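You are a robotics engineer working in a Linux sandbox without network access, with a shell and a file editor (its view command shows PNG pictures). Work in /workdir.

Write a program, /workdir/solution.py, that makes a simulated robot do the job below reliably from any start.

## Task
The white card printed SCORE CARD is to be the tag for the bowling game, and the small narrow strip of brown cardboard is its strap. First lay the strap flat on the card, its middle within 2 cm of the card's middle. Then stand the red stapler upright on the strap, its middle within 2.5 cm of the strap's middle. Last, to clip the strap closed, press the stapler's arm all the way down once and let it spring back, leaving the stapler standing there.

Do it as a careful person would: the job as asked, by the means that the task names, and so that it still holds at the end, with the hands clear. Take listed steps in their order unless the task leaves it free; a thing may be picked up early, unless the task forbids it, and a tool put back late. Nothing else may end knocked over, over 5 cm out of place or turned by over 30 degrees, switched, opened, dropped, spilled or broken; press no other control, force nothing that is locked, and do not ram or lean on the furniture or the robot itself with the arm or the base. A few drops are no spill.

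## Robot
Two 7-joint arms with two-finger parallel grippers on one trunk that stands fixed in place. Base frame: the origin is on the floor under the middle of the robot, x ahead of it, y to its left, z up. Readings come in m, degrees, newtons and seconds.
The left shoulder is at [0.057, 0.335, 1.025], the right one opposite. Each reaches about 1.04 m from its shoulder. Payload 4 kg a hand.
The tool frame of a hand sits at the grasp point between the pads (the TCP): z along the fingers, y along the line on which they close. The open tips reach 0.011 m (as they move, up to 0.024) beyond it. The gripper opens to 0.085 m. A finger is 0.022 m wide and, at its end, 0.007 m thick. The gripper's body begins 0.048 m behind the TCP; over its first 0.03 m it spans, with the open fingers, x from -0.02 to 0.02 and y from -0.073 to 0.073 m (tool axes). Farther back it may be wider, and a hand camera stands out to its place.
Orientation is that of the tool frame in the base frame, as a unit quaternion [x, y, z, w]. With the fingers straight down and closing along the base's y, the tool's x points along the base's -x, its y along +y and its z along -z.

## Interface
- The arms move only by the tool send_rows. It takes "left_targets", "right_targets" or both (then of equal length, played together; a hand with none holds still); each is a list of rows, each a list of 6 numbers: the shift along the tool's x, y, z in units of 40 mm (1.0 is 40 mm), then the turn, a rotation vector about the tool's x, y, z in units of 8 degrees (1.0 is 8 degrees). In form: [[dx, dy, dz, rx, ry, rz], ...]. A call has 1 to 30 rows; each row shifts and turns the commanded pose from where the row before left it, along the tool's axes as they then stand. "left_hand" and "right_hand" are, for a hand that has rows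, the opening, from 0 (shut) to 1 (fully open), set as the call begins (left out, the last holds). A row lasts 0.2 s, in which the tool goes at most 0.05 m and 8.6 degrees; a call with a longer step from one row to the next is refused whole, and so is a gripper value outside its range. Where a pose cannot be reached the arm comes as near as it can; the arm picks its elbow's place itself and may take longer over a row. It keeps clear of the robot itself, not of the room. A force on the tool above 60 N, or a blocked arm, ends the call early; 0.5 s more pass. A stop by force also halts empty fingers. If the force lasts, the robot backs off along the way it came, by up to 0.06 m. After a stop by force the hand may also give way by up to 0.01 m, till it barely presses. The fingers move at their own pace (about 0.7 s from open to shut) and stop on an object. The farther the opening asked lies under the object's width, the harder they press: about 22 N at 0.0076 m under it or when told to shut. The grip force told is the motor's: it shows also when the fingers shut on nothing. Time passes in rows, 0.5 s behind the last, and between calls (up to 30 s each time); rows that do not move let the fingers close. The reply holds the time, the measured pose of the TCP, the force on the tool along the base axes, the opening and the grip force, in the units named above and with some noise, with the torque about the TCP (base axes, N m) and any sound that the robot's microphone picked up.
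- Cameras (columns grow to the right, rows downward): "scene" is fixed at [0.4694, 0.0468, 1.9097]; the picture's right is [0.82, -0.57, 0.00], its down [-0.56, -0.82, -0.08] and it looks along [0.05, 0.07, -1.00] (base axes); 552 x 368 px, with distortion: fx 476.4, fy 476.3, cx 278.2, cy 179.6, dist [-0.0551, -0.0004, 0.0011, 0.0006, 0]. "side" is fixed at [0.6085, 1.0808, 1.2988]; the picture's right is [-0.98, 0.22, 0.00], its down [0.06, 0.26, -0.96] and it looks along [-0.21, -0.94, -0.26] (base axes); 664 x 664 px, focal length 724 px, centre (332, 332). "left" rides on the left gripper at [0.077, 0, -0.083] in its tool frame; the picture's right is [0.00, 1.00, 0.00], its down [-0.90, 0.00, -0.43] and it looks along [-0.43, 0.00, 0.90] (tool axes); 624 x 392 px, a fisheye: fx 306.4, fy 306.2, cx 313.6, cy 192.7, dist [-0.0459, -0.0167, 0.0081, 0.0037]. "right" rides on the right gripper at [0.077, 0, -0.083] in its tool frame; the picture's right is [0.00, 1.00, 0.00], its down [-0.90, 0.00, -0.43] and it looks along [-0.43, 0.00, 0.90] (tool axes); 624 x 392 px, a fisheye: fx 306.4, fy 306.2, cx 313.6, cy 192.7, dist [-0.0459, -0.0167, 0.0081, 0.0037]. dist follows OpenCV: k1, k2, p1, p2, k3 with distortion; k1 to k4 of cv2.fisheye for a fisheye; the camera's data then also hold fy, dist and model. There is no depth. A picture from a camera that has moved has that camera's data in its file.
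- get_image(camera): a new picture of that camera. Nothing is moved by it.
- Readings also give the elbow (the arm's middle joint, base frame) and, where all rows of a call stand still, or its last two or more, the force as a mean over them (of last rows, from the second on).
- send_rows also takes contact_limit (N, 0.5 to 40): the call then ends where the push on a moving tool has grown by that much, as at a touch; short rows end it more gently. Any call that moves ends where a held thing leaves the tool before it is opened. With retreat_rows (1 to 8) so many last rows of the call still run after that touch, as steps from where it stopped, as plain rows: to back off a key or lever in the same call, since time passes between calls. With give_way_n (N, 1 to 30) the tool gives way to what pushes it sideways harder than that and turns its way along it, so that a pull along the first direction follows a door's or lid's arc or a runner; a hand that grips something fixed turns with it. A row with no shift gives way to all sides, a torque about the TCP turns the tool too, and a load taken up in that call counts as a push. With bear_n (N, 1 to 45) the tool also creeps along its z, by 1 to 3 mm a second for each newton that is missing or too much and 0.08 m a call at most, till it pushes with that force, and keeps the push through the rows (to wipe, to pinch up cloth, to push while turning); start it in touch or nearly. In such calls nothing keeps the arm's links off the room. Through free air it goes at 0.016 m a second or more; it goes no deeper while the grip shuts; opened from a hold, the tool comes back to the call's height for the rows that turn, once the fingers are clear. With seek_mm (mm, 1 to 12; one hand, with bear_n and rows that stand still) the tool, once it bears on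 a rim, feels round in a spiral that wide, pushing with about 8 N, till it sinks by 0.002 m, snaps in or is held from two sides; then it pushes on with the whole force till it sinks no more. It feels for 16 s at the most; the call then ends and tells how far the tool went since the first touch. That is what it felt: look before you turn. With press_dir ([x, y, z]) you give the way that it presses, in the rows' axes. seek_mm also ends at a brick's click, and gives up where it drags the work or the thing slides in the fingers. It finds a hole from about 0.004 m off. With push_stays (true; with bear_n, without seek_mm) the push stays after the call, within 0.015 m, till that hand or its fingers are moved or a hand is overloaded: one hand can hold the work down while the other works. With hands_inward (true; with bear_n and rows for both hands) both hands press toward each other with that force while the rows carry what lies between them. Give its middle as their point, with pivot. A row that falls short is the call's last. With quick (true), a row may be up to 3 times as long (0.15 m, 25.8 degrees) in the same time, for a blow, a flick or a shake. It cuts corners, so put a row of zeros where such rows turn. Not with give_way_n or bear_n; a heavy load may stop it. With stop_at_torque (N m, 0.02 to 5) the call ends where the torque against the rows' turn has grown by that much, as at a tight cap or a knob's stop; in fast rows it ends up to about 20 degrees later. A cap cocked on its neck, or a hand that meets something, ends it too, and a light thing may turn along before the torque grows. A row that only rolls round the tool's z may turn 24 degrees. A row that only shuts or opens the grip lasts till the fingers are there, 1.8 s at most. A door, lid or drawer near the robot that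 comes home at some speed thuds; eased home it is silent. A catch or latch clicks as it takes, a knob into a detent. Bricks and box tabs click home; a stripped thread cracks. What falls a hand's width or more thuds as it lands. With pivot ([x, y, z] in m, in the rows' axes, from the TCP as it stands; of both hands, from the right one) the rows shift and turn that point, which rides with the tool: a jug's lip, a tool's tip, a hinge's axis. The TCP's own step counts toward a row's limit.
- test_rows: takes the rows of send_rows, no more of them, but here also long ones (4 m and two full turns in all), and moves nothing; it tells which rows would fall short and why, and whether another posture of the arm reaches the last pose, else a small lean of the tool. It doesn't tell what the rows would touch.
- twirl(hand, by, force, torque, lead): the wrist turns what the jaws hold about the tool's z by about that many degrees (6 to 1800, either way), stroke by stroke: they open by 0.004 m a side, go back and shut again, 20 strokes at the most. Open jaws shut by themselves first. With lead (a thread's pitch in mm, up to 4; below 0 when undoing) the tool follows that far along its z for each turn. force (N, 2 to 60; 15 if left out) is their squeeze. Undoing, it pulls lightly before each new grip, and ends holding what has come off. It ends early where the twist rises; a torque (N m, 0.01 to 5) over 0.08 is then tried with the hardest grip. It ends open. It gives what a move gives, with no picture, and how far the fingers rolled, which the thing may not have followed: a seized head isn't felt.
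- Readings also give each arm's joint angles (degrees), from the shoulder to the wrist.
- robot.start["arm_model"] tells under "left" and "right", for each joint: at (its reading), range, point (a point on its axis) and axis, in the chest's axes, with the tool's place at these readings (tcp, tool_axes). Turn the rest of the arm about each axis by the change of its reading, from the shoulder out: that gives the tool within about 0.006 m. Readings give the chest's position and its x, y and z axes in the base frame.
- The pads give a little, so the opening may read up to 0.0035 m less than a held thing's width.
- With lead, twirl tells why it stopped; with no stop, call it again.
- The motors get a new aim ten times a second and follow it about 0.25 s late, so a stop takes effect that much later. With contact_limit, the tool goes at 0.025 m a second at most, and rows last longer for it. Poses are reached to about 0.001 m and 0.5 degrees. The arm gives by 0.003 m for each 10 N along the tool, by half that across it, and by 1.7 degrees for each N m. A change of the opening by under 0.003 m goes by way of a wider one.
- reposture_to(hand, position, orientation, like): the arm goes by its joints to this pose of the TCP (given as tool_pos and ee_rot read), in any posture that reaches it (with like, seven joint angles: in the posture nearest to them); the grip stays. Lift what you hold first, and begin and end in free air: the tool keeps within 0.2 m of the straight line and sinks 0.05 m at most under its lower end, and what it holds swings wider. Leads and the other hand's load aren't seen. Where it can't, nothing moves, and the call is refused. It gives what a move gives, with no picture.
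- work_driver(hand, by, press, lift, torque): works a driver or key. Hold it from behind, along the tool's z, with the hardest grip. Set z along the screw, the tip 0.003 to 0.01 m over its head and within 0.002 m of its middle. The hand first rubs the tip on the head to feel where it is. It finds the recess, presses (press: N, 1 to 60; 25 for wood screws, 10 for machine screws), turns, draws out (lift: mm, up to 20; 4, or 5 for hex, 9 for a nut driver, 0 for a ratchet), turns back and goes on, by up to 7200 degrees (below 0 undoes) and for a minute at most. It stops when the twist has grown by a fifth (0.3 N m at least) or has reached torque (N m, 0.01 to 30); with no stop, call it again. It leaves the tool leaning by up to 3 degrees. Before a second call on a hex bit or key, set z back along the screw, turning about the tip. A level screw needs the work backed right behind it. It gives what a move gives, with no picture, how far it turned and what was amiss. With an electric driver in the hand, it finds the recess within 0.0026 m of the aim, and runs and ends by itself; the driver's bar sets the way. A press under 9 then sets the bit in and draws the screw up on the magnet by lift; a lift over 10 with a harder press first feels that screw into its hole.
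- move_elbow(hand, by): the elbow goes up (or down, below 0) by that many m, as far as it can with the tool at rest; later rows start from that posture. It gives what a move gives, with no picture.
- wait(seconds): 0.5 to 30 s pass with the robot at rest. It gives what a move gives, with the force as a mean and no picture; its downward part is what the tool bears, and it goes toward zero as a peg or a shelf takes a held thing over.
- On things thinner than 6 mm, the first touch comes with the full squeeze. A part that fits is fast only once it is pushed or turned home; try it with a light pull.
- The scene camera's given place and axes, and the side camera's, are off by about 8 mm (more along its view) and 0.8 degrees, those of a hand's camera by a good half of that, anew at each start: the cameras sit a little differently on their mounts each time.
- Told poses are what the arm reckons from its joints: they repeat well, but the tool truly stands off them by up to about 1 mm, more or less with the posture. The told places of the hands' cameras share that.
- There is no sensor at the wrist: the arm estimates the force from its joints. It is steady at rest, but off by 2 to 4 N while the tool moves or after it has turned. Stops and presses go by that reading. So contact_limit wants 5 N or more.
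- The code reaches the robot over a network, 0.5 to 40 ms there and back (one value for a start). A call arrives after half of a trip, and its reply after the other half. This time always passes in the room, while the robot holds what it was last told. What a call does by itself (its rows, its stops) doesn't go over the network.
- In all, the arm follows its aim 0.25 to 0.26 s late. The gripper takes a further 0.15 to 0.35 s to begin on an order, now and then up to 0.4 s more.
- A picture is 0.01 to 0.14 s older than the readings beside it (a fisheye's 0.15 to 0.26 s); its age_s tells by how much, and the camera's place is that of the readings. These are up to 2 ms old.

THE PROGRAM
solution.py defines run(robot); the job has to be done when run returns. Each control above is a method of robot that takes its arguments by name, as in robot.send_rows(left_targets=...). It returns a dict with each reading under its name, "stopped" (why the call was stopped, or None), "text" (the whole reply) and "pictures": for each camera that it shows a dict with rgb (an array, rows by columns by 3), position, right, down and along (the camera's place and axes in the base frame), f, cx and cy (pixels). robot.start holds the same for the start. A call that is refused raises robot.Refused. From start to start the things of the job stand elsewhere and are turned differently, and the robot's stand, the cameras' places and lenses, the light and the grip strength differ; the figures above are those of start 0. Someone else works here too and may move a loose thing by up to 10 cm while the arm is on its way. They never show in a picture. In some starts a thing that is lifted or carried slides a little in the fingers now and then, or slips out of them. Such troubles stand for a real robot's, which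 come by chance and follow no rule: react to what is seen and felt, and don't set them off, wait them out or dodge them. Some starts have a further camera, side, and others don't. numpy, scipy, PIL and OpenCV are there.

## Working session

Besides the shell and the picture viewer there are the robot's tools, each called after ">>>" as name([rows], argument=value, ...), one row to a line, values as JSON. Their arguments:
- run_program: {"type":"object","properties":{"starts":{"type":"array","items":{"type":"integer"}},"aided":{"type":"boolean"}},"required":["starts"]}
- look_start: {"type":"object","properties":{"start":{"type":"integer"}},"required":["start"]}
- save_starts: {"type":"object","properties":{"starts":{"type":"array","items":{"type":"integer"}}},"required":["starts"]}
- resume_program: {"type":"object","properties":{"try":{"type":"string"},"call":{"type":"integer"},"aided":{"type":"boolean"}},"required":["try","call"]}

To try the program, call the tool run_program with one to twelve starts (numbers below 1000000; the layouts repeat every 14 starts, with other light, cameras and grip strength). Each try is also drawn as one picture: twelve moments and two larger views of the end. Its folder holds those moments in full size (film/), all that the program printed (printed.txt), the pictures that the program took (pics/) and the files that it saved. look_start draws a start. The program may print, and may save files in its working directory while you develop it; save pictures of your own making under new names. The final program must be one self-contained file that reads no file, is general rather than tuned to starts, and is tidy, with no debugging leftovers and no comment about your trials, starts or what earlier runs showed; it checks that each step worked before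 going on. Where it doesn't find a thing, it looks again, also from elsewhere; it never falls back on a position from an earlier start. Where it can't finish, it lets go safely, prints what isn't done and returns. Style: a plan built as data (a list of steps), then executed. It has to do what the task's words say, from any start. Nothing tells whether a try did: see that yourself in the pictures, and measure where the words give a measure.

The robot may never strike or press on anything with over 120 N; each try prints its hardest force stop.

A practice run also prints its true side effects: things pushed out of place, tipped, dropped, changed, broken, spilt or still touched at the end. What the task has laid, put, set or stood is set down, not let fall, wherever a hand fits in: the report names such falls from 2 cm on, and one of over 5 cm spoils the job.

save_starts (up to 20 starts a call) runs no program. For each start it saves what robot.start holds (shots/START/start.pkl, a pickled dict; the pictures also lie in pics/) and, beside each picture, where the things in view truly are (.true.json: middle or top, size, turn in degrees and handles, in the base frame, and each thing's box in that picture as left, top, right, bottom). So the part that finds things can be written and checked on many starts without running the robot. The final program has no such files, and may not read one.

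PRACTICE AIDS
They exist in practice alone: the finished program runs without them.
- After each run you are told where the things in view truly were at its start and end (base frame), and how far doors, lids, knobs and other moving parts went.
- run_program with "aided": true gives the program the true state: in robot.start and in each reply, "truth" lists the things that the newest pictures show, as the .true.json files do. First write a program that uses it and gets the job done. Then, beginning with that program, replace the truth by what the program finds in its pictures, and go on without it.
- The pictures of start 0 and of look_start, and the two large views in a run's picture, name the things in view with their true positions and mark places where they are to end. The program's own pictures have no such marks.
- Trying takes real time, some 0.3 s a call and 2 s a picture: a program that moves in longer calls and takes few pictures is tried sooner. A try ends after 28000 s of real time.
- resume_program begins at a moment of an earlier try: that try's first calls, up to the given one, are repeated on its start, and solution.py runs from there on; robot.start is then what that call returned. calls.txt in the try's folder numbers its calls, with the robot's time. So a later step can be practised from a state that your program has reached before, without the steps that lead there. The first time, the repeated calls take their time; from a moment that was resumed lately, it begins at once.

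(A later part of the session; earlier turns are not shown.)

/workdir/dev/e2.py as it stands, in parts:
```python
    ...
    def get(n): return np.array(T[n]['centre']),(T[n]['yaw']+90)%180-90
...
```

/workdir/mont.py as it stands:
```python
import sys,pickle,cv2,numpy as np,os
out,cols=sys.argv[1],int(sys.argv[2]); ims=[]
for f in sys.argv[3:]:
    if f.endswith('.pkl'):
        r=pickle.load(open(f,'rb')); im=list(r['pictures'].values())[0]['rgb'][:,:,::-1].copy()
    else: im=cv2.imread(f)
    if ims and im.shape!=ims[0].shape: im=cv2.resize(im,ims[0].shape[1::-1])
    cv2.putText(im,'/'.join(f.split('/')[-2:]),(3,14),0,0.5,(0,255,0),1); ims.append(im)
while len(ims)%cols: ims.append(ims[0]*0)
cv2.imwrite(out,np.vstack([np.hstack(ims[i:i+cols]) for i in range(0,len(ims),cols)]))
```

>>> run_program(starts=[1,3,7,8,9,11], aided=true)

```text
start 1: the program ran to its end; ended at 39 s after 25 calls; force stops 0; side effects: none; picture: runs/006_start1/film.png
truly, at the start (base frame, m): cardboard strip middle [0.49, 0.08, 0.882], turned 180.0 degrees; cardboard score card middle [0.706, 0.153, 0.882], turned 148.0 degrees; stapler middle [0.766, -0.057, 0.896], turned 180.0 degrees; stapler arm middle [0.765, -0.057, 0.921], turned to -0.0 degrees (shut 0.0, open 9.0); lid middle [0.72, -0.15, 0.953], turned -90.0 degrees; small enamel tin middle [0.72, -0.15, 0.915], turned -90.0 degrees; cardboard sign middle [0.55, -0.45, 0.882], turned -90.0 degrees; cardboard template middle [0.573, 0.3, 0.882], turned -90.0 degrees; mug middle [0.79, -0.3, 0.927], turned -90.0 degrees
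truly, at the end (base frame, m): cardboard strip middle [0.49, 0.08, 0.882], turned 180.0 degrees; cardboard score card middle [0.706, 0.153, 0.882], turned 148.0 degrees; stapler middle [0.766, -0.057, 0.896], turned 180.0 degrees; stapler arm middle [0.765, -0.057, 0.921], turned to -0.0 degrees (shut 0.0, open 9.0); mug middle [0.79, -0.3, 0.927], turned -90.0 degrees; lid middle [0.72, -0.15, 0.953], turned -90.0 degrees; small enamel tin middle [0.72, -0.15, 0.915], turned -90.0 degrees; timer dial middle [0.94, -0.27, 0.928], turned to 0.0 degrees (shut 0.0, open 355.0); kitchen timer middle [0.94, -0.27, 0.897], turned -90.0 degrees; cardboard sign middle [0.55, -0.45, 0.882], turned -90.0 degrees; pen pot middle [0.96, -0.14, 0.929], turned -90.0 degrees; desk fan speed dial middle [0.818, -0.538, 0.927], turned to 0.0 degrees (shut 0.0, open 120.0); vice jaw middle [0.435, 0.62, 0.95], slid to -0.0 (shut 0.0, open 0.08); cardboard template middle [0.573, 0.3, 0.882], turned -90.0 degrees; vice screw bar middle [0.36, 0.62, 0.926], turned to -0.0 degrees (shut 0.0, open 200.0); desk fan vanes middle [0.845, -0.548, 1.145], turned to 0.0 degrees (shut 0.0, open 180.0)
truly, parts that move: stapler arm turns from 0 (shut) to 9 (open) degrees: -0 at the start, -0 to -0 on the way, -0 at the end; vice jaw slides from 0 (shut) to 80 (open) mm: -0 at the start, -0 to -0 on the way, -0 at the end; vice screw bar turns from 0 (shut) to 200 (open) degrees: -0 at the start, -0 to -0 on the way, -0 at the end; desk fan vanes turns from 0 (shut) to 180 (open) degrees: 0 at the start, 0 to 0 on the way, 0 at the end; timer dial turns from 0 (shut) to 355 (open) degrees: 0 at the start, 0 to 0 on the way, 0 at the end; desk fan speed dial turns from 0 (shut) to 120 (open)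 degrees: 0 at the start, 0 to 0 on the way, 0 at the end
7.0 post left [0.4199, 0.4002, 1.15] [-38.6, -10.5, -16.3, 101.5, -13.3, 65.4, 24.9] None
13.7 post right [0.4203, -0.4001, 1.15] [-40.3, -10.4, -17.8, 101.3, -13.5, 65.7, 25.2] None
16.7 left 8 {} [0.6557, 0.1537, 1.0408] F [-3.8, 2.9, -7.6] T [-0.49, -1.28, -0.31] w 0.0852 0.0  []
     err [-0.3  0.7  0.8] [2.9, 28.0, -29.7, 82.3, 35.1, 49.9, -44.2]
18.2 left 1 {} [0.6556, 0.1528, 1.0393] F [-3.1, 2.4, -8.0] T [-0.41, -1.12, -0.25] w 0.0852 0.1  []
20.1 left 6 {} [0.4398, 0.0806, 1.0404] F [-1.7, 3.6, -6.4] T [-0.67, -0.83, -0.34] w 0.0852 0.0  []
     err [-0.2  0.6  0.4] [19.8, 8.9, -31.8, 107.6, 36.5, 50.1, -70.5]
20.9 left 1 {} [0.4403, 0.0807, 1.0404] F [-2.7, 3.8, -6.7] T [-0.59, -0.95, -0.38] w 0.0852 0.0  []
23.2 left 8 {} [0.4185, 0.3992, 1.1514] F [-3.3, 2.6, -7.2] T [-0.4, -1.19, -0.07] w 0.0852 0.1  []
     err [-1.5 -0.8  1.4] [8.8, -15.5, 19.2, 107.0, -0.4, 57.8, 11.3]
26.0 right 11 {} [0.7201, -0.056, 1.0301] F [0.3, 1.3, 3.6] T [-0.34, 0.87, 0.04] w 0.0852 0.1  []
     err [0.1 1.  0.1] [16.7, 41.8, -25.8, 59.3, 38.4, 60.2, -46.1]
26.7 right 1 {} [0.7196, -0.0563, 1.0299] F [0.8, 2.4, 3.3] T [-0.52, 1.0, -0.07] w 0.0852 0.1  []
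27.9 right 3 {} [0.7209, 0.0718, 1.0205] F [1.1, -1.0, 3.8] T [-0.14, 1.02, 0.0] w 0.0852 0.0  []
     err [ 0.9 -1.2  0.5] [31.8, 54.0, -24.0, 36.0, 41.3, 71.8, -48.9]
28.7 right 1 {} [0.7202, 0.0725, 1.0208] F [1.4, -0.5, 3.4] T [-0.19, 1.03, -0.11] w 0.0852 0.1  []
31.2 right 6 {} [0.7202, -0.1862, 1.02] F [1.5, 0.7, 3.2] T [-0.09, 1.07, 0.05] w 0.0852 0.1  []
     err [0.2 0.8 0. ] [-1.0, 35.8, -30.2, 73.9, 36.1, 49.6, -37.9]
32.7 right 1 {} [0.7193, -0.1873, 1.0201] F [2.0, 1.5, 3.0] T [-0.26, 1.24, -0.19] w 0.0852 0.1  []
34.9 right 4 {} [0.6163, -0.0577, 0.9998] F [1.5, 3.6, 3.7] T [-0.32, 1.08, -0.49] w 0.0852 0.0  []
     err [ 0.3 -0.7 -0.2] [42.7, 26.5, 1.0, 109.1, 93.4, 33.2, -121.6]
35.7 right 1 {} [0.6164, -0.0572, 0.9997] F [1.2, 3.3, 3.9] T [-0.35, 1.06, -0.44] w 0.0852 0.1  []
37.9 right 6 {} [0.7204, -0.2756, 1.0208] F [0.4, 0.4, 3.5] T [-0.25, 1.0, -0.06] w 0.0852 0.1  []
     err [0.4 1.4 0.8] [-21.7, 39.1, -51.1, 77.5, 48.2, 51.8, -37.1]
38.6 right 1 {} [0.7206, -0.2759, 1.0198] F [1.5, 0.7, 4.0] T [-0.24, 1.23, -0.12] w 0.0852 0.0  []

start 3: the program ran to its end; ended at 38 s after 25 calls; force stops 0; side effects: none; picture: runs/006_start3/film.png
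truly, at the start (base frame, m): cardboard strip middle [0.473, -0.037, 0.882], turned 180.0 degrees; cardboard score card middle [0.656, -0.031, 0.882], turned -78.0 degrees; stapler middle [0.499, -0.259, 0.896], turned 180.0 degrees; stapler arm middle [0.497, -0.259, 0.921], turned to -0.0 degrees (shut 0.0, open 9.0); cardboard sign middle [0.55, -0.45, 0.882], turned -90.0 degrees; cardboard template middle [0.573, 0.3, 0.882], turned -90.0 degrees
truly, at the end (base frame, m): cardboard strip middle [0.473, -0.037, 0.882], turned 180.0 degrees; cardboard score card middle [0.656, -0.031, 0.882], turned -78.0 degrees; stapler middle [0.499, -0.259, 0.896], turned 180.0 degrees; stapler arm middle [0.497, -0.259, 0.921], turned to -0.0 degrees (shut 0.0, open 9.0); cardboard sign middle [0.55, -0.45, 0.882], turned -90.0 degrees; art brush middle [0.55, -0.6, 0.886], turned -90.0 degrees; cardboard template middle [0.573, 0.3, 0.882], turned -90.0 degrees; cardboard snippet middle [0.639, 0.539, 0.882], turned -110.0 degrees; desk fan speed dial middle [0.818, -0.538, 0.927], turned to 0.0 degrees (shut 0.0, open 120.0); mug middle [0.79, -0.3, 0.927], turned -90.0 degrees; lid middle [0.72, -0.15, 0.953], turned -90.0 degrees; desk fan middle [0.884, -0.562, 1.079], turned -110.0 degrees; small enamel tin middle [0.72, -0.15, 0.915], turned -90.0 degrees
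truly, parts that move: stapler arm turns from 0 (shut) to 9 (open) degrees: -0 at the start, -0 to -0 on the way, -0 at the end; vice jaw slides from 0 (shut) to 80 (open) mm: -0 at the start, -0 to -0 on the way, -0 at the end; vice screw bar turns from 0 (shut) to 200 (open) degrees: -0 at the start, -0 to -0 on the way, -0 at the end; timer dial turns from 0 (shut) to 355 (open) degrees: 0 at the start, 0 to 0 on the way, 0 at the end; desk fan speed dial turns from 0 (shut) to 120 (open) degrees: 0 at the start, 0 to 0 on the way, 0 at the end; desk fan vanes turns from 0 (shut) to 180 (open) degrees: 0 at the start, 0 to 0 on the way, 0 at the end
6.5 post left [0.4201, 0.4005, 1.1501] [-39.7, -10.3, -17.1, 101.2, -13.5, 65.8, 25.2] None
13.7 post right [0.4196, -0.4001, 1.1498] [-38.7, -10.3, -16.7, 101.3, -13.0, 65.7, 24.8] None
17.4 left 11 {} [0.6079, -0.03, 1.0399] F [-0.6, 0.1, 3.9] T [0.33, 0.41, -0.13] w 0.0853 0.0  []
     err [ 1.9  1.  -0.1] [23.6, 37.5, -36.6, 69.1, 49.2, 66.0, -66.5]
18.9 left 1 {} [0.6072, -0.0312, 1.0399] F [0.1, 1.9, 4.5] T [0.21, 0.49, -0.45] w 0.0853 0.0  []
20.7 left 5 {} [0.4227, -0.0362, 1.0384] F [0.0, 1.8, 5.4] T [0.16, 0.34, -0.3] w 0.0853 0.1  []
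     err [-0.3  0.8 -1.6] [31.7, 23.0, -40.6, 93.2, 48.0, 65.3, -88.4]
21.4 left 1 {} [0.4232, -0.0363, 1.0381] F [0.1, 1.8, 5.3] T [0.32, 0.31, -0.38] w 0.0853 0.0  []
24.2 left 11 {} [0.4209, 0.4004, 1.1511] F [0.8, 1.3, 3.6] T [0.2, 0.27, -0.21] w 0.0853 0.0  []
     err [0.9 0.4 1.1] [4.0, -14.5, 16.7, 106.5, -3.3, 58.1, 14.8]
25.9 right 5 {} [0.4589, -0.2585, 1.0303] F [-1.3, -0.7, -0.7] T [0.93, 0.17, 0.08] w 0.0853 0.0  []
     err [-0.1  0.5  0.3] [-43.1, -3.7, -54.7, 119.9, 5.8, 32.9, -16.8]
26.6 right 1 {} [0.4592, -0.2586, 1.0305] F [-1.3, -0.8, -0.8] T [0.94, 0.15, -0.04] w 0.0853 0.0  []
28.4 right 3 {} [0.4584, -0.1281, 1.0192] F [0.2, -2.2, -3.3] T [1.01, 0.06, -0.02] w 0.0853 0.0  []
     err [-0.6  0.9 -0.8] [-9.0, 12.2, -56.4, 112.2, 44.1, 47.1, -71.6]
29.1 right 1 {} [0.4582, -0.1285, 1.0195] F [0.8, -1.1, -4.3] T [0.83, 0.11, -0.09] w 0.0853 0.0  []
31.5 right 6 {} [0.4591, -0.3893, 1.0215] F [-2.0, -1.7, -4.3] T [1.07, -0.2, 0.04] w 0.0853 0.1  []
     err [ 0.1 -0.3  1.5] [-21.6, -2.8, -7.3, 122.4, -14.1, 31.9, 24.2]
32.3 right 1 {} [0.4588, -0.3891, 1.0212] F [-2.3, -1.8, -4.3] T [1.2, -0.17, 0.09] w 0.0853 0.3  []
33.5 right 4 {} [0.3974, -0.3164, 1.0094] F [-0.5, 0.0, -3.5] T [0.87, -0.02, -0.01] w 0.0853 0.1  [('right hand out of reach, approached as far as the arm can', 'row 3 (row 3: joint 4 at its end (1 is at the shoulder); short by 0.032 m and 5.0 degrees)')]
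     err [ 48.4 -57.4   9.4] [-15.4, -17.5, -14.9, 144.9, -25.1, 8.7, 22.6]
34.2 right 1 {} [0.3976, -0.3161, 1.0094] F [-0.4, -0.9, -2.9] T [0.97, -0.02, 0.02] w 0.0853 0.0  []
36.4 right 4 {} [0.4595, -0.4778, 1.0199] F [-1.9, -2.1, -1.6] T [0.96, -0.07, 0.04] w 0.0853 0.0  []
     err [ 0.5  1.2 -0.1] [-9.4, 1.4, 23.0, 118.9, -27.7, 37.1, 51.5]
37.9 right 1 {} [0.4595, -0.4793, 1.0201] F [-1.9, -2.1, -1.8] T [1.15, -0.11, 0.0] w 0.0853 0.1  []

start 7: the program ran to its end; ended at 43 s after 25 calls; force stops 0; side effects: none; picture: runs/006_start7/film.png
truly, at the start (base frame, m): cardboard strip middle [0.709, 0.151, 0.882], turned 180.0 degrees; cardboard score card middle [0.614, -0.218, 0.882], turned -107.0 degrees; stapler middle [0.655, 0.087, 0.896], turned 180.0 degrees; stapler arm middle [0.654, 0.087, 0.921], turned to -0.0 degrees (shut 0.0, open 9.0); vice screw bar middle [0.46, 0.57, 0.926], turned to -0.0 degrees (shut 0.0, open 200.0); vice jaw middle [0.535, 0.57, 0.95], slid to -0.0 (shut 0.0, open 0.08)
truly, at the end (base frame, m): cardboard strip middle [0.709, 0.151, 0.882], turned 180.0 degrees; cardboard score card middle [0.614, -0.218, 0.882], turned -107.0 degrees; stapler middle [0.655, 0.087, 0.896], turned 180.0 degrees; stapler arm middle [0.654, 0.087, 0.921], turned to -0.0 degrees (shut 0.0, open 9.0); lid middle [0.82, -0.2, 0.953], turned -90.0 degrees; small enamel tin middle [0.82, -0.2, 0.915], turned -90.0 degrees; vice screw bar middle [0.46, 0.57, 0.926], turned to -0.0 degrees (shut 0.0, open 200.0); vice jaw middle [0.535, 0.57, 0.95], slid to -0.0 (shut 0.0, open 0.08); mug middle [0.89, -0.35, 0.927], turned -90.0 degrees; cardboard template middle [0.673, 0.25, 0.882], turned -90.0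 degrees; cardboard sign middle [0.65, -0.5, 0.882], turned -90.0 degrees; cardboard snippet middle [0.717, 0.52, 0.882], turned -40.0 degrees; cardboard snippet middle [0.739, 0.489, 0.882], turned -110.0 degrees
truly, parts that move: stapler arm turns from 0 (shut) to 9 (open) degrees: -0 at the start, -0 to -0 on the way, -0 at the end; vice screw bar turns from 0 (shut) to 200 (open) degrees: -0 at the start, -0 to -0 on the way, -0 at the end; vice jaw slides from 0 (shut) to 80 (open) mm: -0 at the start, -0 to -0 on the way, -0 at the end; right workbench drawer slides from 0 (shut) to 385 (open) mm: 0 at the start, 0 to 0 on the way, 0 at the end; left workbench drawer slides from 0 (shut) to 385 (open) mm: 0 at the start, 0 to 0 on the way, 0 at the end
8.8 post left [0.4198, 0.3997, 1.15] [-37.2, -10.2, -15.5, 101.2, -12.7, 65.8, 24.3] None
15.5 post right [0.42, -0.3998, 1.1502] [-40.1, -10.3, -17.6, 101.2, -13.6, 65.9, 25.2] None
19.4 left 15 {} [0.5658, -0.2181, 1.0421] F [4.4, 1.1, 0.5] T [-0.24, 0.9, -0.31] w 0.0852 0.0  []
     err [ 1.8 -0.1  2.1] [49.6, 56.7, -35.9, 29.1, 57.2, 86.2, -65.4]
20.1 left 1 {} [0.5659, -0.2178, 1.041] F [4.2, 1.6, 0.2] T [-0.27, 0.76, -0.1] w 0.0852 0.0  []
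22.4 left 9 {} [0.6575, 0.1506, 1.0412] F [4.3, -0.1, 0.7] T [-0.21, 0.79, -0.12] w 0.0852 0.0  []
     err [-1.5 -0.4  1.2] [-7.0, 32.9, -48.6, 81.8, 48.9, 55.5, -52.9]
23.1 left 1 {} [0.6581, 0.1511, 1.0403] F [5.1, -0.4, -0.1] T [-0.11, 0.73, -0.09] w 0.0852 0.0  []
26.2 left 9 {} [0.4188, 0.4, 1.1506] F [3.8, -0.3, -0.3] T [0.0, 0.7, -0.05] w 0.0852 0.1  []
     err [-1.2  0.   0.6] [-61.3, -15.7, -28.5, 105.7, -25.7, 63.6, 38.4]
29.4 right 12 {} [0.6157, 0.0857, 1.0283] F [3.8, 1.7, 3.7] T [0.0, 1.55, 0.15] w 0.0852 0.1  []
     err [ 0.7 -1.3 -1.7] [31.1, 44.1, -34.5, 58.5, 51.0, 70.4, -66.9]
30.1 right 1 {} [0.6158, 0.0855, 1.0284] F [2.6, 2.4, 3.1] T [-0.29, 1.35, 0.27] w 0.0852 0.0  []
32.2 right 3 {} [0.6146, 0.2171, 1.0208] F [2.7, 3.0, 2.2] T [-0.27, 1.29, 0.13] w 0.0852 0.0  []
     err [-0.4  0.1  0.8] [50.1, 63.0, -29.4, 16.6, 51.9, 85.9, -56.3]
33.7 right 1 {} [0.6148, 0.2167, 1.0195] F [4.1, 2.0, 3.4] T [-0.21, 1.58, 0.27] w 0.0852 0.1  []
36.4 right 6 {} [0.6146, -0.0421, 1.0207] F [2.6, 1.1, 3.4] T [-0.04, 1.39, 0.32] w 0.0852 0.1  []
     err [-0.4  0.9  0.7] [13.9, 32.8, -36.7, 81.1, 48.1, 56.5, -64.4]
37.9 right 1 {} [0.6148, -0.0431, 1.0202] F [2.6, 1.9, 2.8] T [-0.16, 1.37, 0.25] w 0.0852 0.0  []
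39.5 right 4 {} [0.5048, 0.0879, 1.0002] F [1.4, 2.5, 3.0] T [-0.02, 1.34, 0.08] w 0.0852 0.0  []
     err [-0.2  0.9  0.2] [69.8, 31.6, 6.8, 99.3, 71.4, 47.4, -115.9]
40.3 right 1 {} [0.5051, 0.0877, 1.0002] F [1.5, 2.0, 3.0] T [0.01, 1.33, 0.14] w 0.0852 0.0  []
42.2 right 6 {} [0.6142, -0.1332, 1.0209] F [2.8, 2.3, 3.1] T [-0.24, 1.47, 0.21] w 0.0852 0.0  []
     err [-0.8 -0.2  0.9] [10.1, 23.7, -22.8, 91.4, 34.0, 44.0, -49.1]
42.9 right 1 {} [0.6142, -0.1335, 1.0205] F [4.5, 2.6, 3.0] T [-0.25, 1.65, 0.11] w 0.0852 0.0  []

start 8: the program ran to its end; ended at 37 s after 25 calls; force stops 0; side effects: none; picture: runs/006_start8/film.png
truly, at the start (base frame, m): cardboard strip middle [0.548, 0.067, 0.882], turned 180.0 degrees; cardboard score card middle [0.744, 0.023, 0.882], turned -116.0 degrees; stapler middle [0.592, 0.003, 0.896], turned 180.0 degrees; stapler arm middle [0.591, 0.003, 0.921], turned to -0.0 degrees (shut 0.0, open 9.0); cardboard template middle [0.623, 0.25, 0.882], turned -90.0 degrees; vice jaw middle [0.485, 0.57, 0.95], slid to -0.0 (shut 0.0, open 0.08); vice screw bar middle [0.41, 0.57, 0.926], turned to -0.0 degrees (shut 0.0, open 200.0)
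truly, at the end (base frame, m): cardboard strip middle [0.548, 0.067, 0.882], turned 180.0 degrees; cardboard score card middle [0.744, 0.023, 0.882], turned -116.0 degrees; stapler middle [0.592, 0.003, 0.896], turned 180.0 degrees; stapler arm middle [0.591, 0.003, 0.921], turned to -0.0 degrees (shut 0.0, open 9.0); lid middle [0.77, -0.2, 0.953], turned -90.0 degrees; small enamel tin middle [0.77, -0.2, 0.915], turned -90.0 degrees; vice jaw middle [0.485, 0.57, 0.95], slid to -0.0 (shut 0.0, open 0.08); vice screw bar middle [0.41, 0.57, 0.926], turned to -0.0 degrees (shut 0.0, open 200.0); cardboard sign middle [0.6, -0.5, 0.882], turned -90.0 degrees; mug middle [0.84, -0.35, 0.927], turned -90.0 degrees; cardboard template middle [0.623, 0.25, 0.882], turned -90.0 degrees; cardboard snippet middle [0.667, 0.52, 0.882], turned -40.0 degrees; cardboard snippet middle [0.689, 0.489, 0.882], turned -110.0 degrees; cardboard snippet middle [0.71, 0.519, 0.882], turned 180.0 degrees
truly, parts that move: stapler arm turns from 0 (shut) to 9 (open) degrees: -0 at the start, -0 to -0 on the way, -0 at the end; vice jaw slides from 0 (shut) to 80 (open) mm: -0 at the start, -0 to -0 on the way, -0 at the end; vice screw bar turns from 0 (shut) to 200 (open) degrees: -0 at the start, -0 to -0 on the way, -0 at the end; left workbench drawer slides from 0 (shut) to 385 (open) mm: 0 at the start, 0 to 0 on the way, 0 at the end
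7.1 post left [0.4203, 0.4001, 1.1498] [-37.9, -10.2, -16.1, 101.2, -12.8, 65.7, 24.4] None
13.8 post right [0.4199, -0.3997, 1.15] [-37.7, -10.2, -15.9, 101.1, -12.7, 65.9, 24.3] None
16.9 left 11 {} [0.6934, 0.0226, 1.0404] F [1.0, 1.5, 2.9] T [0.78, 0.8, 0.34] w 0.0852 0.0  []
     err [-0.6 -0.4  0.4] [19.3, 40.9, -29.1, 60.4, 42.3, 62.5, -51.8]
17.6 left 1 {} [0.6934, 0.0224, 1.0407] F [0.9, 1.1, 3.0] T [0.83, 0.83, 0.38] w 0.0852 0.0  []
19.2 left 5 {} [0.4975, 0.068, 1.0403] F [0.6, -0.1, 3.5] T [0.91, 0.76, 0.38] w 0.0852 0.0  []
     err [-0.5  1.   0.3] [17.6, 16.2, -32.0, 99.2, 39.1, 51.8, -67.6]
19.9 left 1 {} [0.4982, 0.0682, 1.0406] F [-0.3, 0.4, 3.1] T [0.93, 0.57, 0.28] w 0.0852 0.1  []
22.2 left 8 {} [0.4202, 0.3996, 1.1508] F [0.2, -0.3, 3.3] T [0.95, 0.62, 0.35] w 0.0852 0.1  []
     err [ 0.2 -0.4  0.8] [-3.4, -13.9, 11.5, 106.4, -6.0, 58.5, 17.3]
25.8 right 10 {} [0.552, 0.0023, 1.0309] F [0.9, 0.3, -0.7] T [-0.22, -0.07, -0.18] w 0.0852 0.1  []
     err [ 0.  -0.7  0.9] [19.5, 30.4, -40.2, 84.0, 50.1, 61.1, -73.8]
27.3 right 1 {} [0.5517, 0.003, 1.0308] F [0.9, 0.3, -0.1] T [-0.34, -0.12, -0.06] w 0.0852 0.1  []
28.4 right 3 {} [0.5525, 0.1323, 1.0195] F [-0.5, 0.8, -0.9] T [-0.32, -0.27, -0.12] w 0.0852 0.1  []
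     err [ 0.5 -0.7 -0.5] [37.3, 43.9, -36.8, 61.5, 54.1, 72.8, -76.2]
29.2 right 1 {} [0.552, 0.1328, 1.0192] F [-0.1, 0.6, -1.1] T [-0.24, -0.21, -0.09] w 0.0852 0.1  []
30.9 right 6 {} [0.5527, -0.1272, 1.0217] F [0.6, 1.2, 0.0] T [-0.47, -0.05, -0.12] w 0.0852 0.0  []
     err [ 0.7 -0.2  1.7] [-0.2, 20.5, -41.7, 100.2, 44.7, 46.9, -63.2]
31.6 right 1 {} [0.5525, -0.127, 1.0216] F [0.6, 1.3, -0.2] T [-0.45, 0.02, -0.14] w 0.0852 0.1  []
33.4 right 4 {} [0.4421, 0.0033, 1.0004] F [1.0, 0.5, -1.9] T [-0.24, -0.33, -0.06] w 0.0852 0.0  []
     err [0.1 0.3 0.4] [62.1, 21.6, -8.4, 118.0, 80.6, 53.9, -129.5]
34.1 right 1 {} [0.4423, 0.0032, 1.0001] F [0.7, 0.1, -2.0] T [-0.2, -0.38, -0.04] w 0.0852 0.1  []
36.5 right 6 {} [0.5522, -0.2172, 1.0212] F [-0.8, 0.4, -1.9] T [-0.26, -0.24, 0.0] w 0.0852 0.0  []
     err [ 0.2 -0.2  1.2] [-15.9, 15.2, -42.5, 106.5, 36.0, 38.8, -46.5]
37.2 right 1 {} [0.5519, -0.217, 1.0207] F [-0.2, 0.4, -1.4] T [-0.27, -0.12, -0.11] w 0.0852 0.0  []

start 9: the program ran to its end; ended at 40 s after 25 calls; force stops 0; side effects: none; picture: runs/006_start9/film.png
truly, at the start (base frame, m): cardboard strip middle [0.713, 0.017, 0.882], turned -180.0 degrees; cardboard score card middle [0.632, -0.091, 0.882], turned 177.0 degrees; stapler middle [0.784, -0.079, 0.896], turned 180.0 degrees; stapler arm middle [0.783, -0.079, 0.921], turned to -0.0 degrees (shut 0.0, open 9.0); cardboard template middle [0.622, 0.2, 0.882], turned -90.0 degrees; lid middle [0.77, -0.25, 0.953], turned -90.0 degrees; small enamel tin middle [0.77, -0.25, 0.915], turned -90.0 degrees; cardboard sign middle [0.6, -0.55, 0.882], turned -90.0 degrees
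truly, at the end (base frame, m): cardboard strip middle [0.713, 0.017, 0.882], turned -180.0 degrees; cardboard score card middle [0.632, -0.091, 0.882], turned 177.0 degrees; stapler middle [0.784, -0.079, 0.896], turned 180.0 degrees; stapler arm middle [0.783, -0.079, 0.921], turned to -0.0 degrees (shut 0.0, open 9.0); lid middle [0.77, -0.25, 0.953], turned -90.0 degrees; small enamel tin middle [0.77, -0.25, 0.915], turned -90.0 degrees; mug middle [0.84, -0.4, 0.927], turned -90.0 degrees; vice jaw middle [0.485, 0.52, 0.95], slid to -0.0 (shut 0.0, open 0.08); vice screw bar middle [0.41, 0.52, 0.926], turned to -0.0 degrees (shut 0.0, open 200.0); timer dial middle [0.99, -0.37, 0.928], turned to 0.0 degrees (shut 0.0, open 355.0); kitchen timer middle [0.99, -0.37, 0.897], turned -90.0 degrees; cardboard sign middle [0.6, -0.55, 0.882], turned -90.0 degrees; pen pot middle [1.01, -0.24, 0.929], turned -90.0 degrees; cardboard template middle [0.622, 0.2, 0.882], turned -90.0 degrees; cardboard snippet middle [0.667, 0.471, 0.882], turned -40.0 degrees; desk fan speed dial middle [0.869, -0.638, 0.927], turned to 0.0 degrees (shut 0.0, open 120.0)
truly, parts that move: stapler arm turns from 0 (shut) to 9 (open) degrees: -0 at the start, -0 to -0 on the way, -0 at the end; vice jaw slides from 0 (shut) to 80 (open) mm: -0 at the start, -0 to -0 on the way, -0 at the end; vice screw bar turns from 0 (shut) to 200 (open) degrees: -0 at the start, -0 to -0 on the way, -0 at the end; left workbench drawer slides from 0 (shut) to 385 (open) mm: 0 at the start, 0 to 0 on the way, 0 at the end; timer dial turns from 0 (shut) to 355 (open) degrees: 0 at the start, 0 to 0 on the way, 0 at the end; desk fan speed dial turns from 0 (shut) to 120 (open) degrees: 0 at the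 start, 0 to 0 on the way, 0 at the end
6.8 post left [0.4198, 0.3998, 1.1501] [-39.7, -10.4, -17.3, 101.3, -13.5, 65.7, 25.0] None
14.0 post right [0.4199, -0.3999, 1.1502] [-39.9, -10.3, -17.7, 101.1, -13.2, 65.9, 24.8] None
17.2 left 12 {} [0.5817, -0.0914, 1.0374] F [2.3, -1.3, 5.9] T [-0.17, 0.32, -0.3] w 0.0852 0.0  []
     err [-0.3 -0.4 -2.6] [31.6, 41.4, -37.1, 62.7, 52.1, 71.4, -70.9]
17.9 left 1 {} [0.5817, -0.0907, 1.0382] F [1.6, -1.6, 5.3] T [-0.03, 0.32, -0.35] w 0.0852 0.1  []
19.7 left 3 {} [0.6629, 0.0155, 1.0406] F [0.4, -0.9, 3.9] T [-0.22, -0.04, -0.56] w 0.0852 0.0  []
     err [-0.1 -1.5  0.6] [15.9, 40.0, -39.3, 65.7, 49.9, 64.7, -59.1]
21.2 left 1 {} [0.6632, 0.0167, 1.0401] F [0.6, -1.0, 3.8] T [-0.13, -0.02, -0.27] w 0.0852 0.1  []
24.4 left 11 {} [0.4207, 0.3995, 1.1526] F [2.0, -1.4, 5.4] T [0.06, 0.08, -0.49] w 0.0852 0.0  []
     err [ 0.7 -0.5  2.6] [-42.1, -13.7, -16.4, 105.4, -18.4, 61.1, 30.3]
27.8 right 11 {} [0.7201, -0.0799, 1.0327] F [4.9, 0.7, 0.4] T [-0.58, 0.71, -0.05] w 0.0852 0.0  []
     err [ 0.1 -0.9  2.7] [12.3, 40.5, -29.5, 62.6, 40.1, 58.8, -46.1]
29.3 right 1 {} [0.7203, -0.0787, 1.0312] F [4.8, 0.4, 0.5] T [-0.51, 0.7, 0.02] w 0.0852 0.0  []
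30.4 right 3 {} [0.7197, 0.051, 1.0204] F [5.1, 1.9, -0.3] T [-0.68, 0.65, 0.0] w 0.0852 0.1  []
     err [-0.3 -0.   0.4] [28.9, 51.1, -24.9, 42.6, 41.9, 68.6, -50.1]
31.1 right 1 {} [0.7193, 0.0511, 1.0202] F [4.6, 2.1, -0.6] T [-0.71, 0.55, -0.05] w 0.0852 0.1  []
33.1 right 6 {} [0.7206, -0.2092, 1.0214] F [4.8, 1.1, 0.5] T [-0.55, 0.71, 0.0] w 0.0852 0.0  []
     err [ 0.6 -0.2  1.4] [-4.5, 35.2, -32.0, 75.4, 36.6, 48.6, -36.3]
33.8 right 1 {} [0.7206, -0.2089, 1.0212] F [4.7, 1.0, 0.2] T [-0.52, 0.67, -0.04] w 0.0852 0.0  []
36.0 right 4 {} [0.6345, -0.079, 1.0005] F [4.2, 0.3, -1.0] T [-0.32, 0.46, -0.21] w 0.0852 0.1  []
     err [0.5 0.  0.5] [37.2, 26.3, -0.9, 109.0, 96.5, 30.6, -121.4]
36.7 right 1 {} [0.6345, -0.079, 1.0003] F [4.0, 0.2, -0.9] T [-0.28, 0.44, -0.21] w 0.0852 0.2  []
38.9 right 6 {} [0.719, -0.2976, 1.0213] F [3.7, 2.1, 0.5] T [-0.71, 0.54, -0.09] w 0.0852 0.0  []
     err [-1.   1.4  1.3] [-24.4, 38.9, -51.5, 77.9, 47.0, 51.3, -34.5]
39.6 right 1 {} [0.7187, -0.2995, 1.0202] F [4.1, 1.5, 0.3] T [-0.64, 0.56, -0.08] w 0.0852 0.1  []

start 11: the program ran to its end; ended at 37 s after 25 calls; force stops 0; side effects: none; picture: runs/006_start11/film.png
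truly, at the start (base frame, m): cardboard strip middle [0.586, 0.061, 0.882], turned 180.0 degrees; cardboard score card middle [0.611, -0.191, 0.882], turned -77.0 degrees; stapler middle [0.545, 0.129, 0.896], turned 180.0 degrees; stapler arm middle [0.544, 0.129, 0.921], turned to -0.0 degrees (shut 0.0, open 9.0); cardboard template middle [0.623, 0.3, 0.882], turned -90.0 degrees; lid middle [0.77, -0.15, 0.953], turned -90.0 degrees; small enamel tin middle [0.77, -0.15, 0.915], turned -90.0 degrees; cardboard sign middle [0.6, -0.45, 0.882], turned -90.0 degrees
truly, at the end (base frame, m): cardboard strip middle [0.586, 0.061, 0.882], turned 180.0 degrees; cardboard score card middle [0.611, -0.191, 0.882], turned -77.0 degrees; stapler middle [0.545, 0.129, 0.896], turned 180.0 degrees; stapler arm middle [0.544, 0.129, 0.921], turned to -0.0 degrees (shut 0.0, open 9.0); lid middle [0.77, -0.15, 0.953], turned -90.0 degrees; small enamel tin middle [0.77, -0.15, 0.915], turned -90.0 degrees; vice jaw middle [0.485, 0.62, 0.95], slid to -0.0 (shut 0.0, open 0.08); vice screw bar middle [0.41, 0.62, 0.926], turned to -0.0 degrees (shut 0.0, open 200.0); cardboard template middle [0.623, 0.3, 0.882], turned -90.0 degrees; cardboard sign middle [0.6, -0.45, 0.882], turned -90.0 degrees; mug middle [0.84, -0.3, 0.927], turned -90.0 degrees; cardboard snippet middle [0.667, 0.57, 0.882], turned -40.0 degrees; cardboard snippet middle [0.689, 0.539, 0.882], turned -110.0 degrees; cardboard snippet middle [0.71, 0.569, 0.882], turned 180.0 degrees
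truly, parts that move: stapler arm turns from 0 (shut) to 9 (open) degrees: -0 at the start, -0 to -0 on the way, -0 at the end; vice jaw slides from 0 (shut) to 80 (open) mm: -0 at the start, -0 to -0 on the way, -0 at the end; vice screw bar turns from 0 (shut) to 200 (open) degrees: -0 at the start, -0 to -0 on the way, -0 at the end; right workbench drawer slides from 0 (shut) to 385 (open) mm: 0 at the start, 0 to 0 on the way, 0 at the end
6.6 post left [0.4199, 0.3999, 1.1499] [-41.0, -10.5, -18.5, 101.3, -13.4, 65.7, 25.0] None
13.5 post right [0.4199, -0.3995, 1.1503] [-37.5, -10.2, -16.0, 101.1, -12.5, 65.8, 24.2] None
17.1 left 14 {} [0.5591, -0.1912, 1.0419] F [-2.4, -1.9, 2.5] T [0.16, 0.03, 0.04] w 0.0851 0.0  []
     err [-1.9 -0.2  1.9] [44.7, 51.6, -38.0, 41.4, 56.7, 82.4, -69.7]
17.8 left 1 {} [0.5589, -0.1908, 1.0422] F [-2.6, -2.3, 2.5] T [0.28, 0.1, -0.07] w 0.0851 0.0  []
19.6 left 6 {} [0.5351, 0.0604, 1.0412] F [-1.2, -3.0, 5.1] T [0.46, 0.3, 0.12] w 0.0851 0.0  []
     err [-0.9 -0.6  1.2] [7.0, 24.1, -47.2, 93.3, 48.7, 57.3, -71.6]
20.2 left 1 {} [0.5358, 0.0607, 1.0405] F [-1.2, -2.1, 4.8] T [0.19, 0.28, 0.22] w 0.0851 0.1  []
23.1 left 9 {} [0.4188, 0.4, 1.15] F [-1.5, -3.3, 4.4] T [0.44, 0.2, 0.1] w 0.0851 0.0  []
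     err [-1.2  0.   0. ] [-28.0, -13.6, -6.3, 106.4, -14.0, 59.3, 25.7]
26.8 right 13 {} [0.5062, 0.1292, 1.0311] F [-0.8, 0.6, 0.3] T [0.45, -0.46, 0.07] w 0.0851 0.0  []
     err [1.2 0.2 1.1] [35.7, 41.7, -45.5, 67.6, 59.1, 76.8, -83.7]
27.5 right 1 {} [0.5061, 0.1296, 1.0321] F [-1.2, 0.8, -0.1] T [0.45, -0.55, -0.03] w 0.0851 0.0  []
28.9 right 3 {} [0.5039, 0.259, 1.0207] F [-0.9, 1.1, -0.4] T [0.61, -0.54, 0.02] w 0.0851 0.1  []
     err [-1.1  0.   0.7] [54.5, 58.3, -41.0, 31.3, 62.9, 88.0, -73.2]
29.6 right 1 {} [0.5042, 0.2585, 1.0208] F [-0.5, 1.6, -0.6] T [0.46, -0.47, -0.01] w 0.0851 0.1  []
31.5 right 6 {} [0.5047, -0.0015, 1.0198] F [-1.2, 1.5, 0.5] T [0.37, -0.45, -0.04] w 0.0851 0.1  []
     err [-0.3 -0.5 -0.2] [14.9, 30.0, -51.6, 91.9, 56.4, 63.7, -84.2]
32.2 right 1 {} [0.5046, -0.0015, 1.0188] F [-1.4, 1.4, 0.6] T [0.46, -0.51, 0.01] w 0.0851 0.2  []
33.6 right 4 {} [0.3946, 0.1288, 1.0006] F [0.7, 1.3, -1.3] T [0.69, -0.38, -0.27] w 0.0851 0.1  []
     err [-0.4 -0.2  0.6] [59.5, 36.7, -31.7, 96.9, 79.2, 76.9, -126.2]
34.4 right 1 {} [0.3948, 0.1286, 1.0003] F [0.0, 1.5, -0.7] T [0.55, -0.28, -0.23] w 0.0851 0.1  []
36.3 right 6 {} [0.5051, -0.0907, 1.0193] F [-0.6, 2.5, -1.0] T [0.32, -0.49, -0.12] w 0.0851 0.1  []
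     err [ 0.1  0.3 -0.7] [7.6, 17.9, -40.8, 103.3, 44.7, 48.8, -70.9]
37.0 right 1 {} [0.505, -0.0904, 1.019] F [-1.0, 2.4, -0.8] T [0.34, -0.5, -0.02] w 0.0851 0.1  []
```

```bash
cd /workdir; cat > dev/util.py <<'E'
import pickle,json,glob,os,numpy as np,cv2
def shots():
    for s in sorted(map(int,os.listdir('/workdir/shots'))):
        d=pickle.load(open(f'/workdir/shots/{s}/start.pkl','rb')); th={}
        for f in glob.glob(f'/workdir/shots/{s}/pics/*.true.json'):
            for t in json.load(open(f))['things']: th[t['name']]=t
        yield s,d,th
def sheet(ims,cols,out='/workdir/pics/m.png'):
    ims=[np.ascontiguousarray(i) for i in ims]
    while len(ims)%cols: ims.append(ims[0]*0)
    cv2.imwrite(out,np.vstack([np.hstack(ims[i:i+cols]) for i in range(0,len(ims),cols)]))
def label(im,t):
    im=np.ascontiguousarray(im); cv2.putText(im,str(t),(3,14),0,0.45,(0,255,0),1); return im
def proj(p,P):
    q=(P-p['position'])@np.array([p['right'],p['down'],p['along']]).T
    x,y=q[...,0]/q[...,2],q[...,1]/q[...,2]; r2=x*x+y*y; k=p.get('dist')
    if p.get('model')=='fisheye':
        r=np.sqrt(r2)+1e-9;t=np.arctan(r);s=t*(1+k[0]*t**2+k[1]*t**4+k[2]*t**6+k[3]*t**8)/r;x,y=x*s,y*s
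    elif k is not None:
        s=1+k[0]*r2+k[1]*r2**2+k[4]*r2**3
        x,y=x*s+2*k[2]*x*y+k[3]*(r2+2*x*x),y*s+k[2]*(r2+2*y*y)+2*k[3]*x*y
    return np.stack([p['f']*x+p['cx'],p.get('fy',p['f'])*y+p['cy']],-1)
E
cat > dev/t1.py <<'E'
from util import *
ims=[];fe=[]
for s,d,th in shots():
    p=d['pictures']['scene']; c=np.array(th['cardboard strip']['centre'])
    g=np.arange(-0.12,0.12,0.002); X,Y=np.meshgrid(c[0]+g,c[1]+g,indexing='ij')
    uv=proj(p,np.stack([X,Y,X*0+0.883],-1)).astype(np.float32)
    im=cv2.remap(p['rgb'],uv,None,cv2.INTER_LINEAR)
    L=np.log(im.astype(np.float32)+4); u=L[...,0]-L[...,1]; v=L[...,1]-L[...,2]
    f=(v-np.median(v))-0.7*(u-np.median(u))
    ims.append(label(im[...,::-1],s)); ims.append(cv2.cvtColor(np.clip(60+f*900,0,255).astype(np.uint8),cv2.COLOR_GRAY2BGR))
    if s>=20: print(s,s%14,th['cardboard strip']['centre'],th['cardboard strip']['yaw'],th['stapler']['yaw'],p['model'],p['rgb'].shape,d['pictures']['left']['f'],end=' | ') if s%4==0 else None
sheet(ims,12)
E
cd dev; python3 t1.py; cd ..; python3 mont.py pics/m2.png 3 runs/006_start1/0[3-5]*.pkl runs/006_start9/0[1-2]*.pkl runs/006_start9/04*.pkl runs/006_start7/0[247]*.pkl runs/006_start11/0[256]*.pkl
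```

```text
20 6 [0.745, 0.181, 0.882] -180.0 180.0 radial (368, 552, 3) 306.4 | 24 10 [0.721, 0.286, 0.882] 180.0 180.0 radial (368, 552, 3) 306.4 | 28 0 [0.709, 0.205, 0.882] 180.0 180.0 radial (368, 552, 3) 306.4 | 32 4 [0.477, -0.032, 0.882] 180.0 180.0 radial (368, 552, 3) 306.4 | 36 8 [0.548, 0.067, 0.882] 180.0 180.0 radial (368, 552, 3) 306.4 | 500040 2 [0.516, 0.021, 0.882] 180.0 180.0 radial (368, 552, 3) 306.4 | 500044 6 [0.745, 0.181, 0.882] -180.0 180.0 radial (368, 552, 3) 306.4 | 500048 10 [0.721, 0.286, 0.882] 180.0 180.0 radial (368, 552, 3) 306.4 | 500052 0 [0.709, 0.205, 0.882] 180.0 180.0 radial (368, 552, 3) 306.4 | 500056 4 [0.477, -0.032, 0.882] 180.0 180.0 radial (368, 552, 3) 306.4 | 
```

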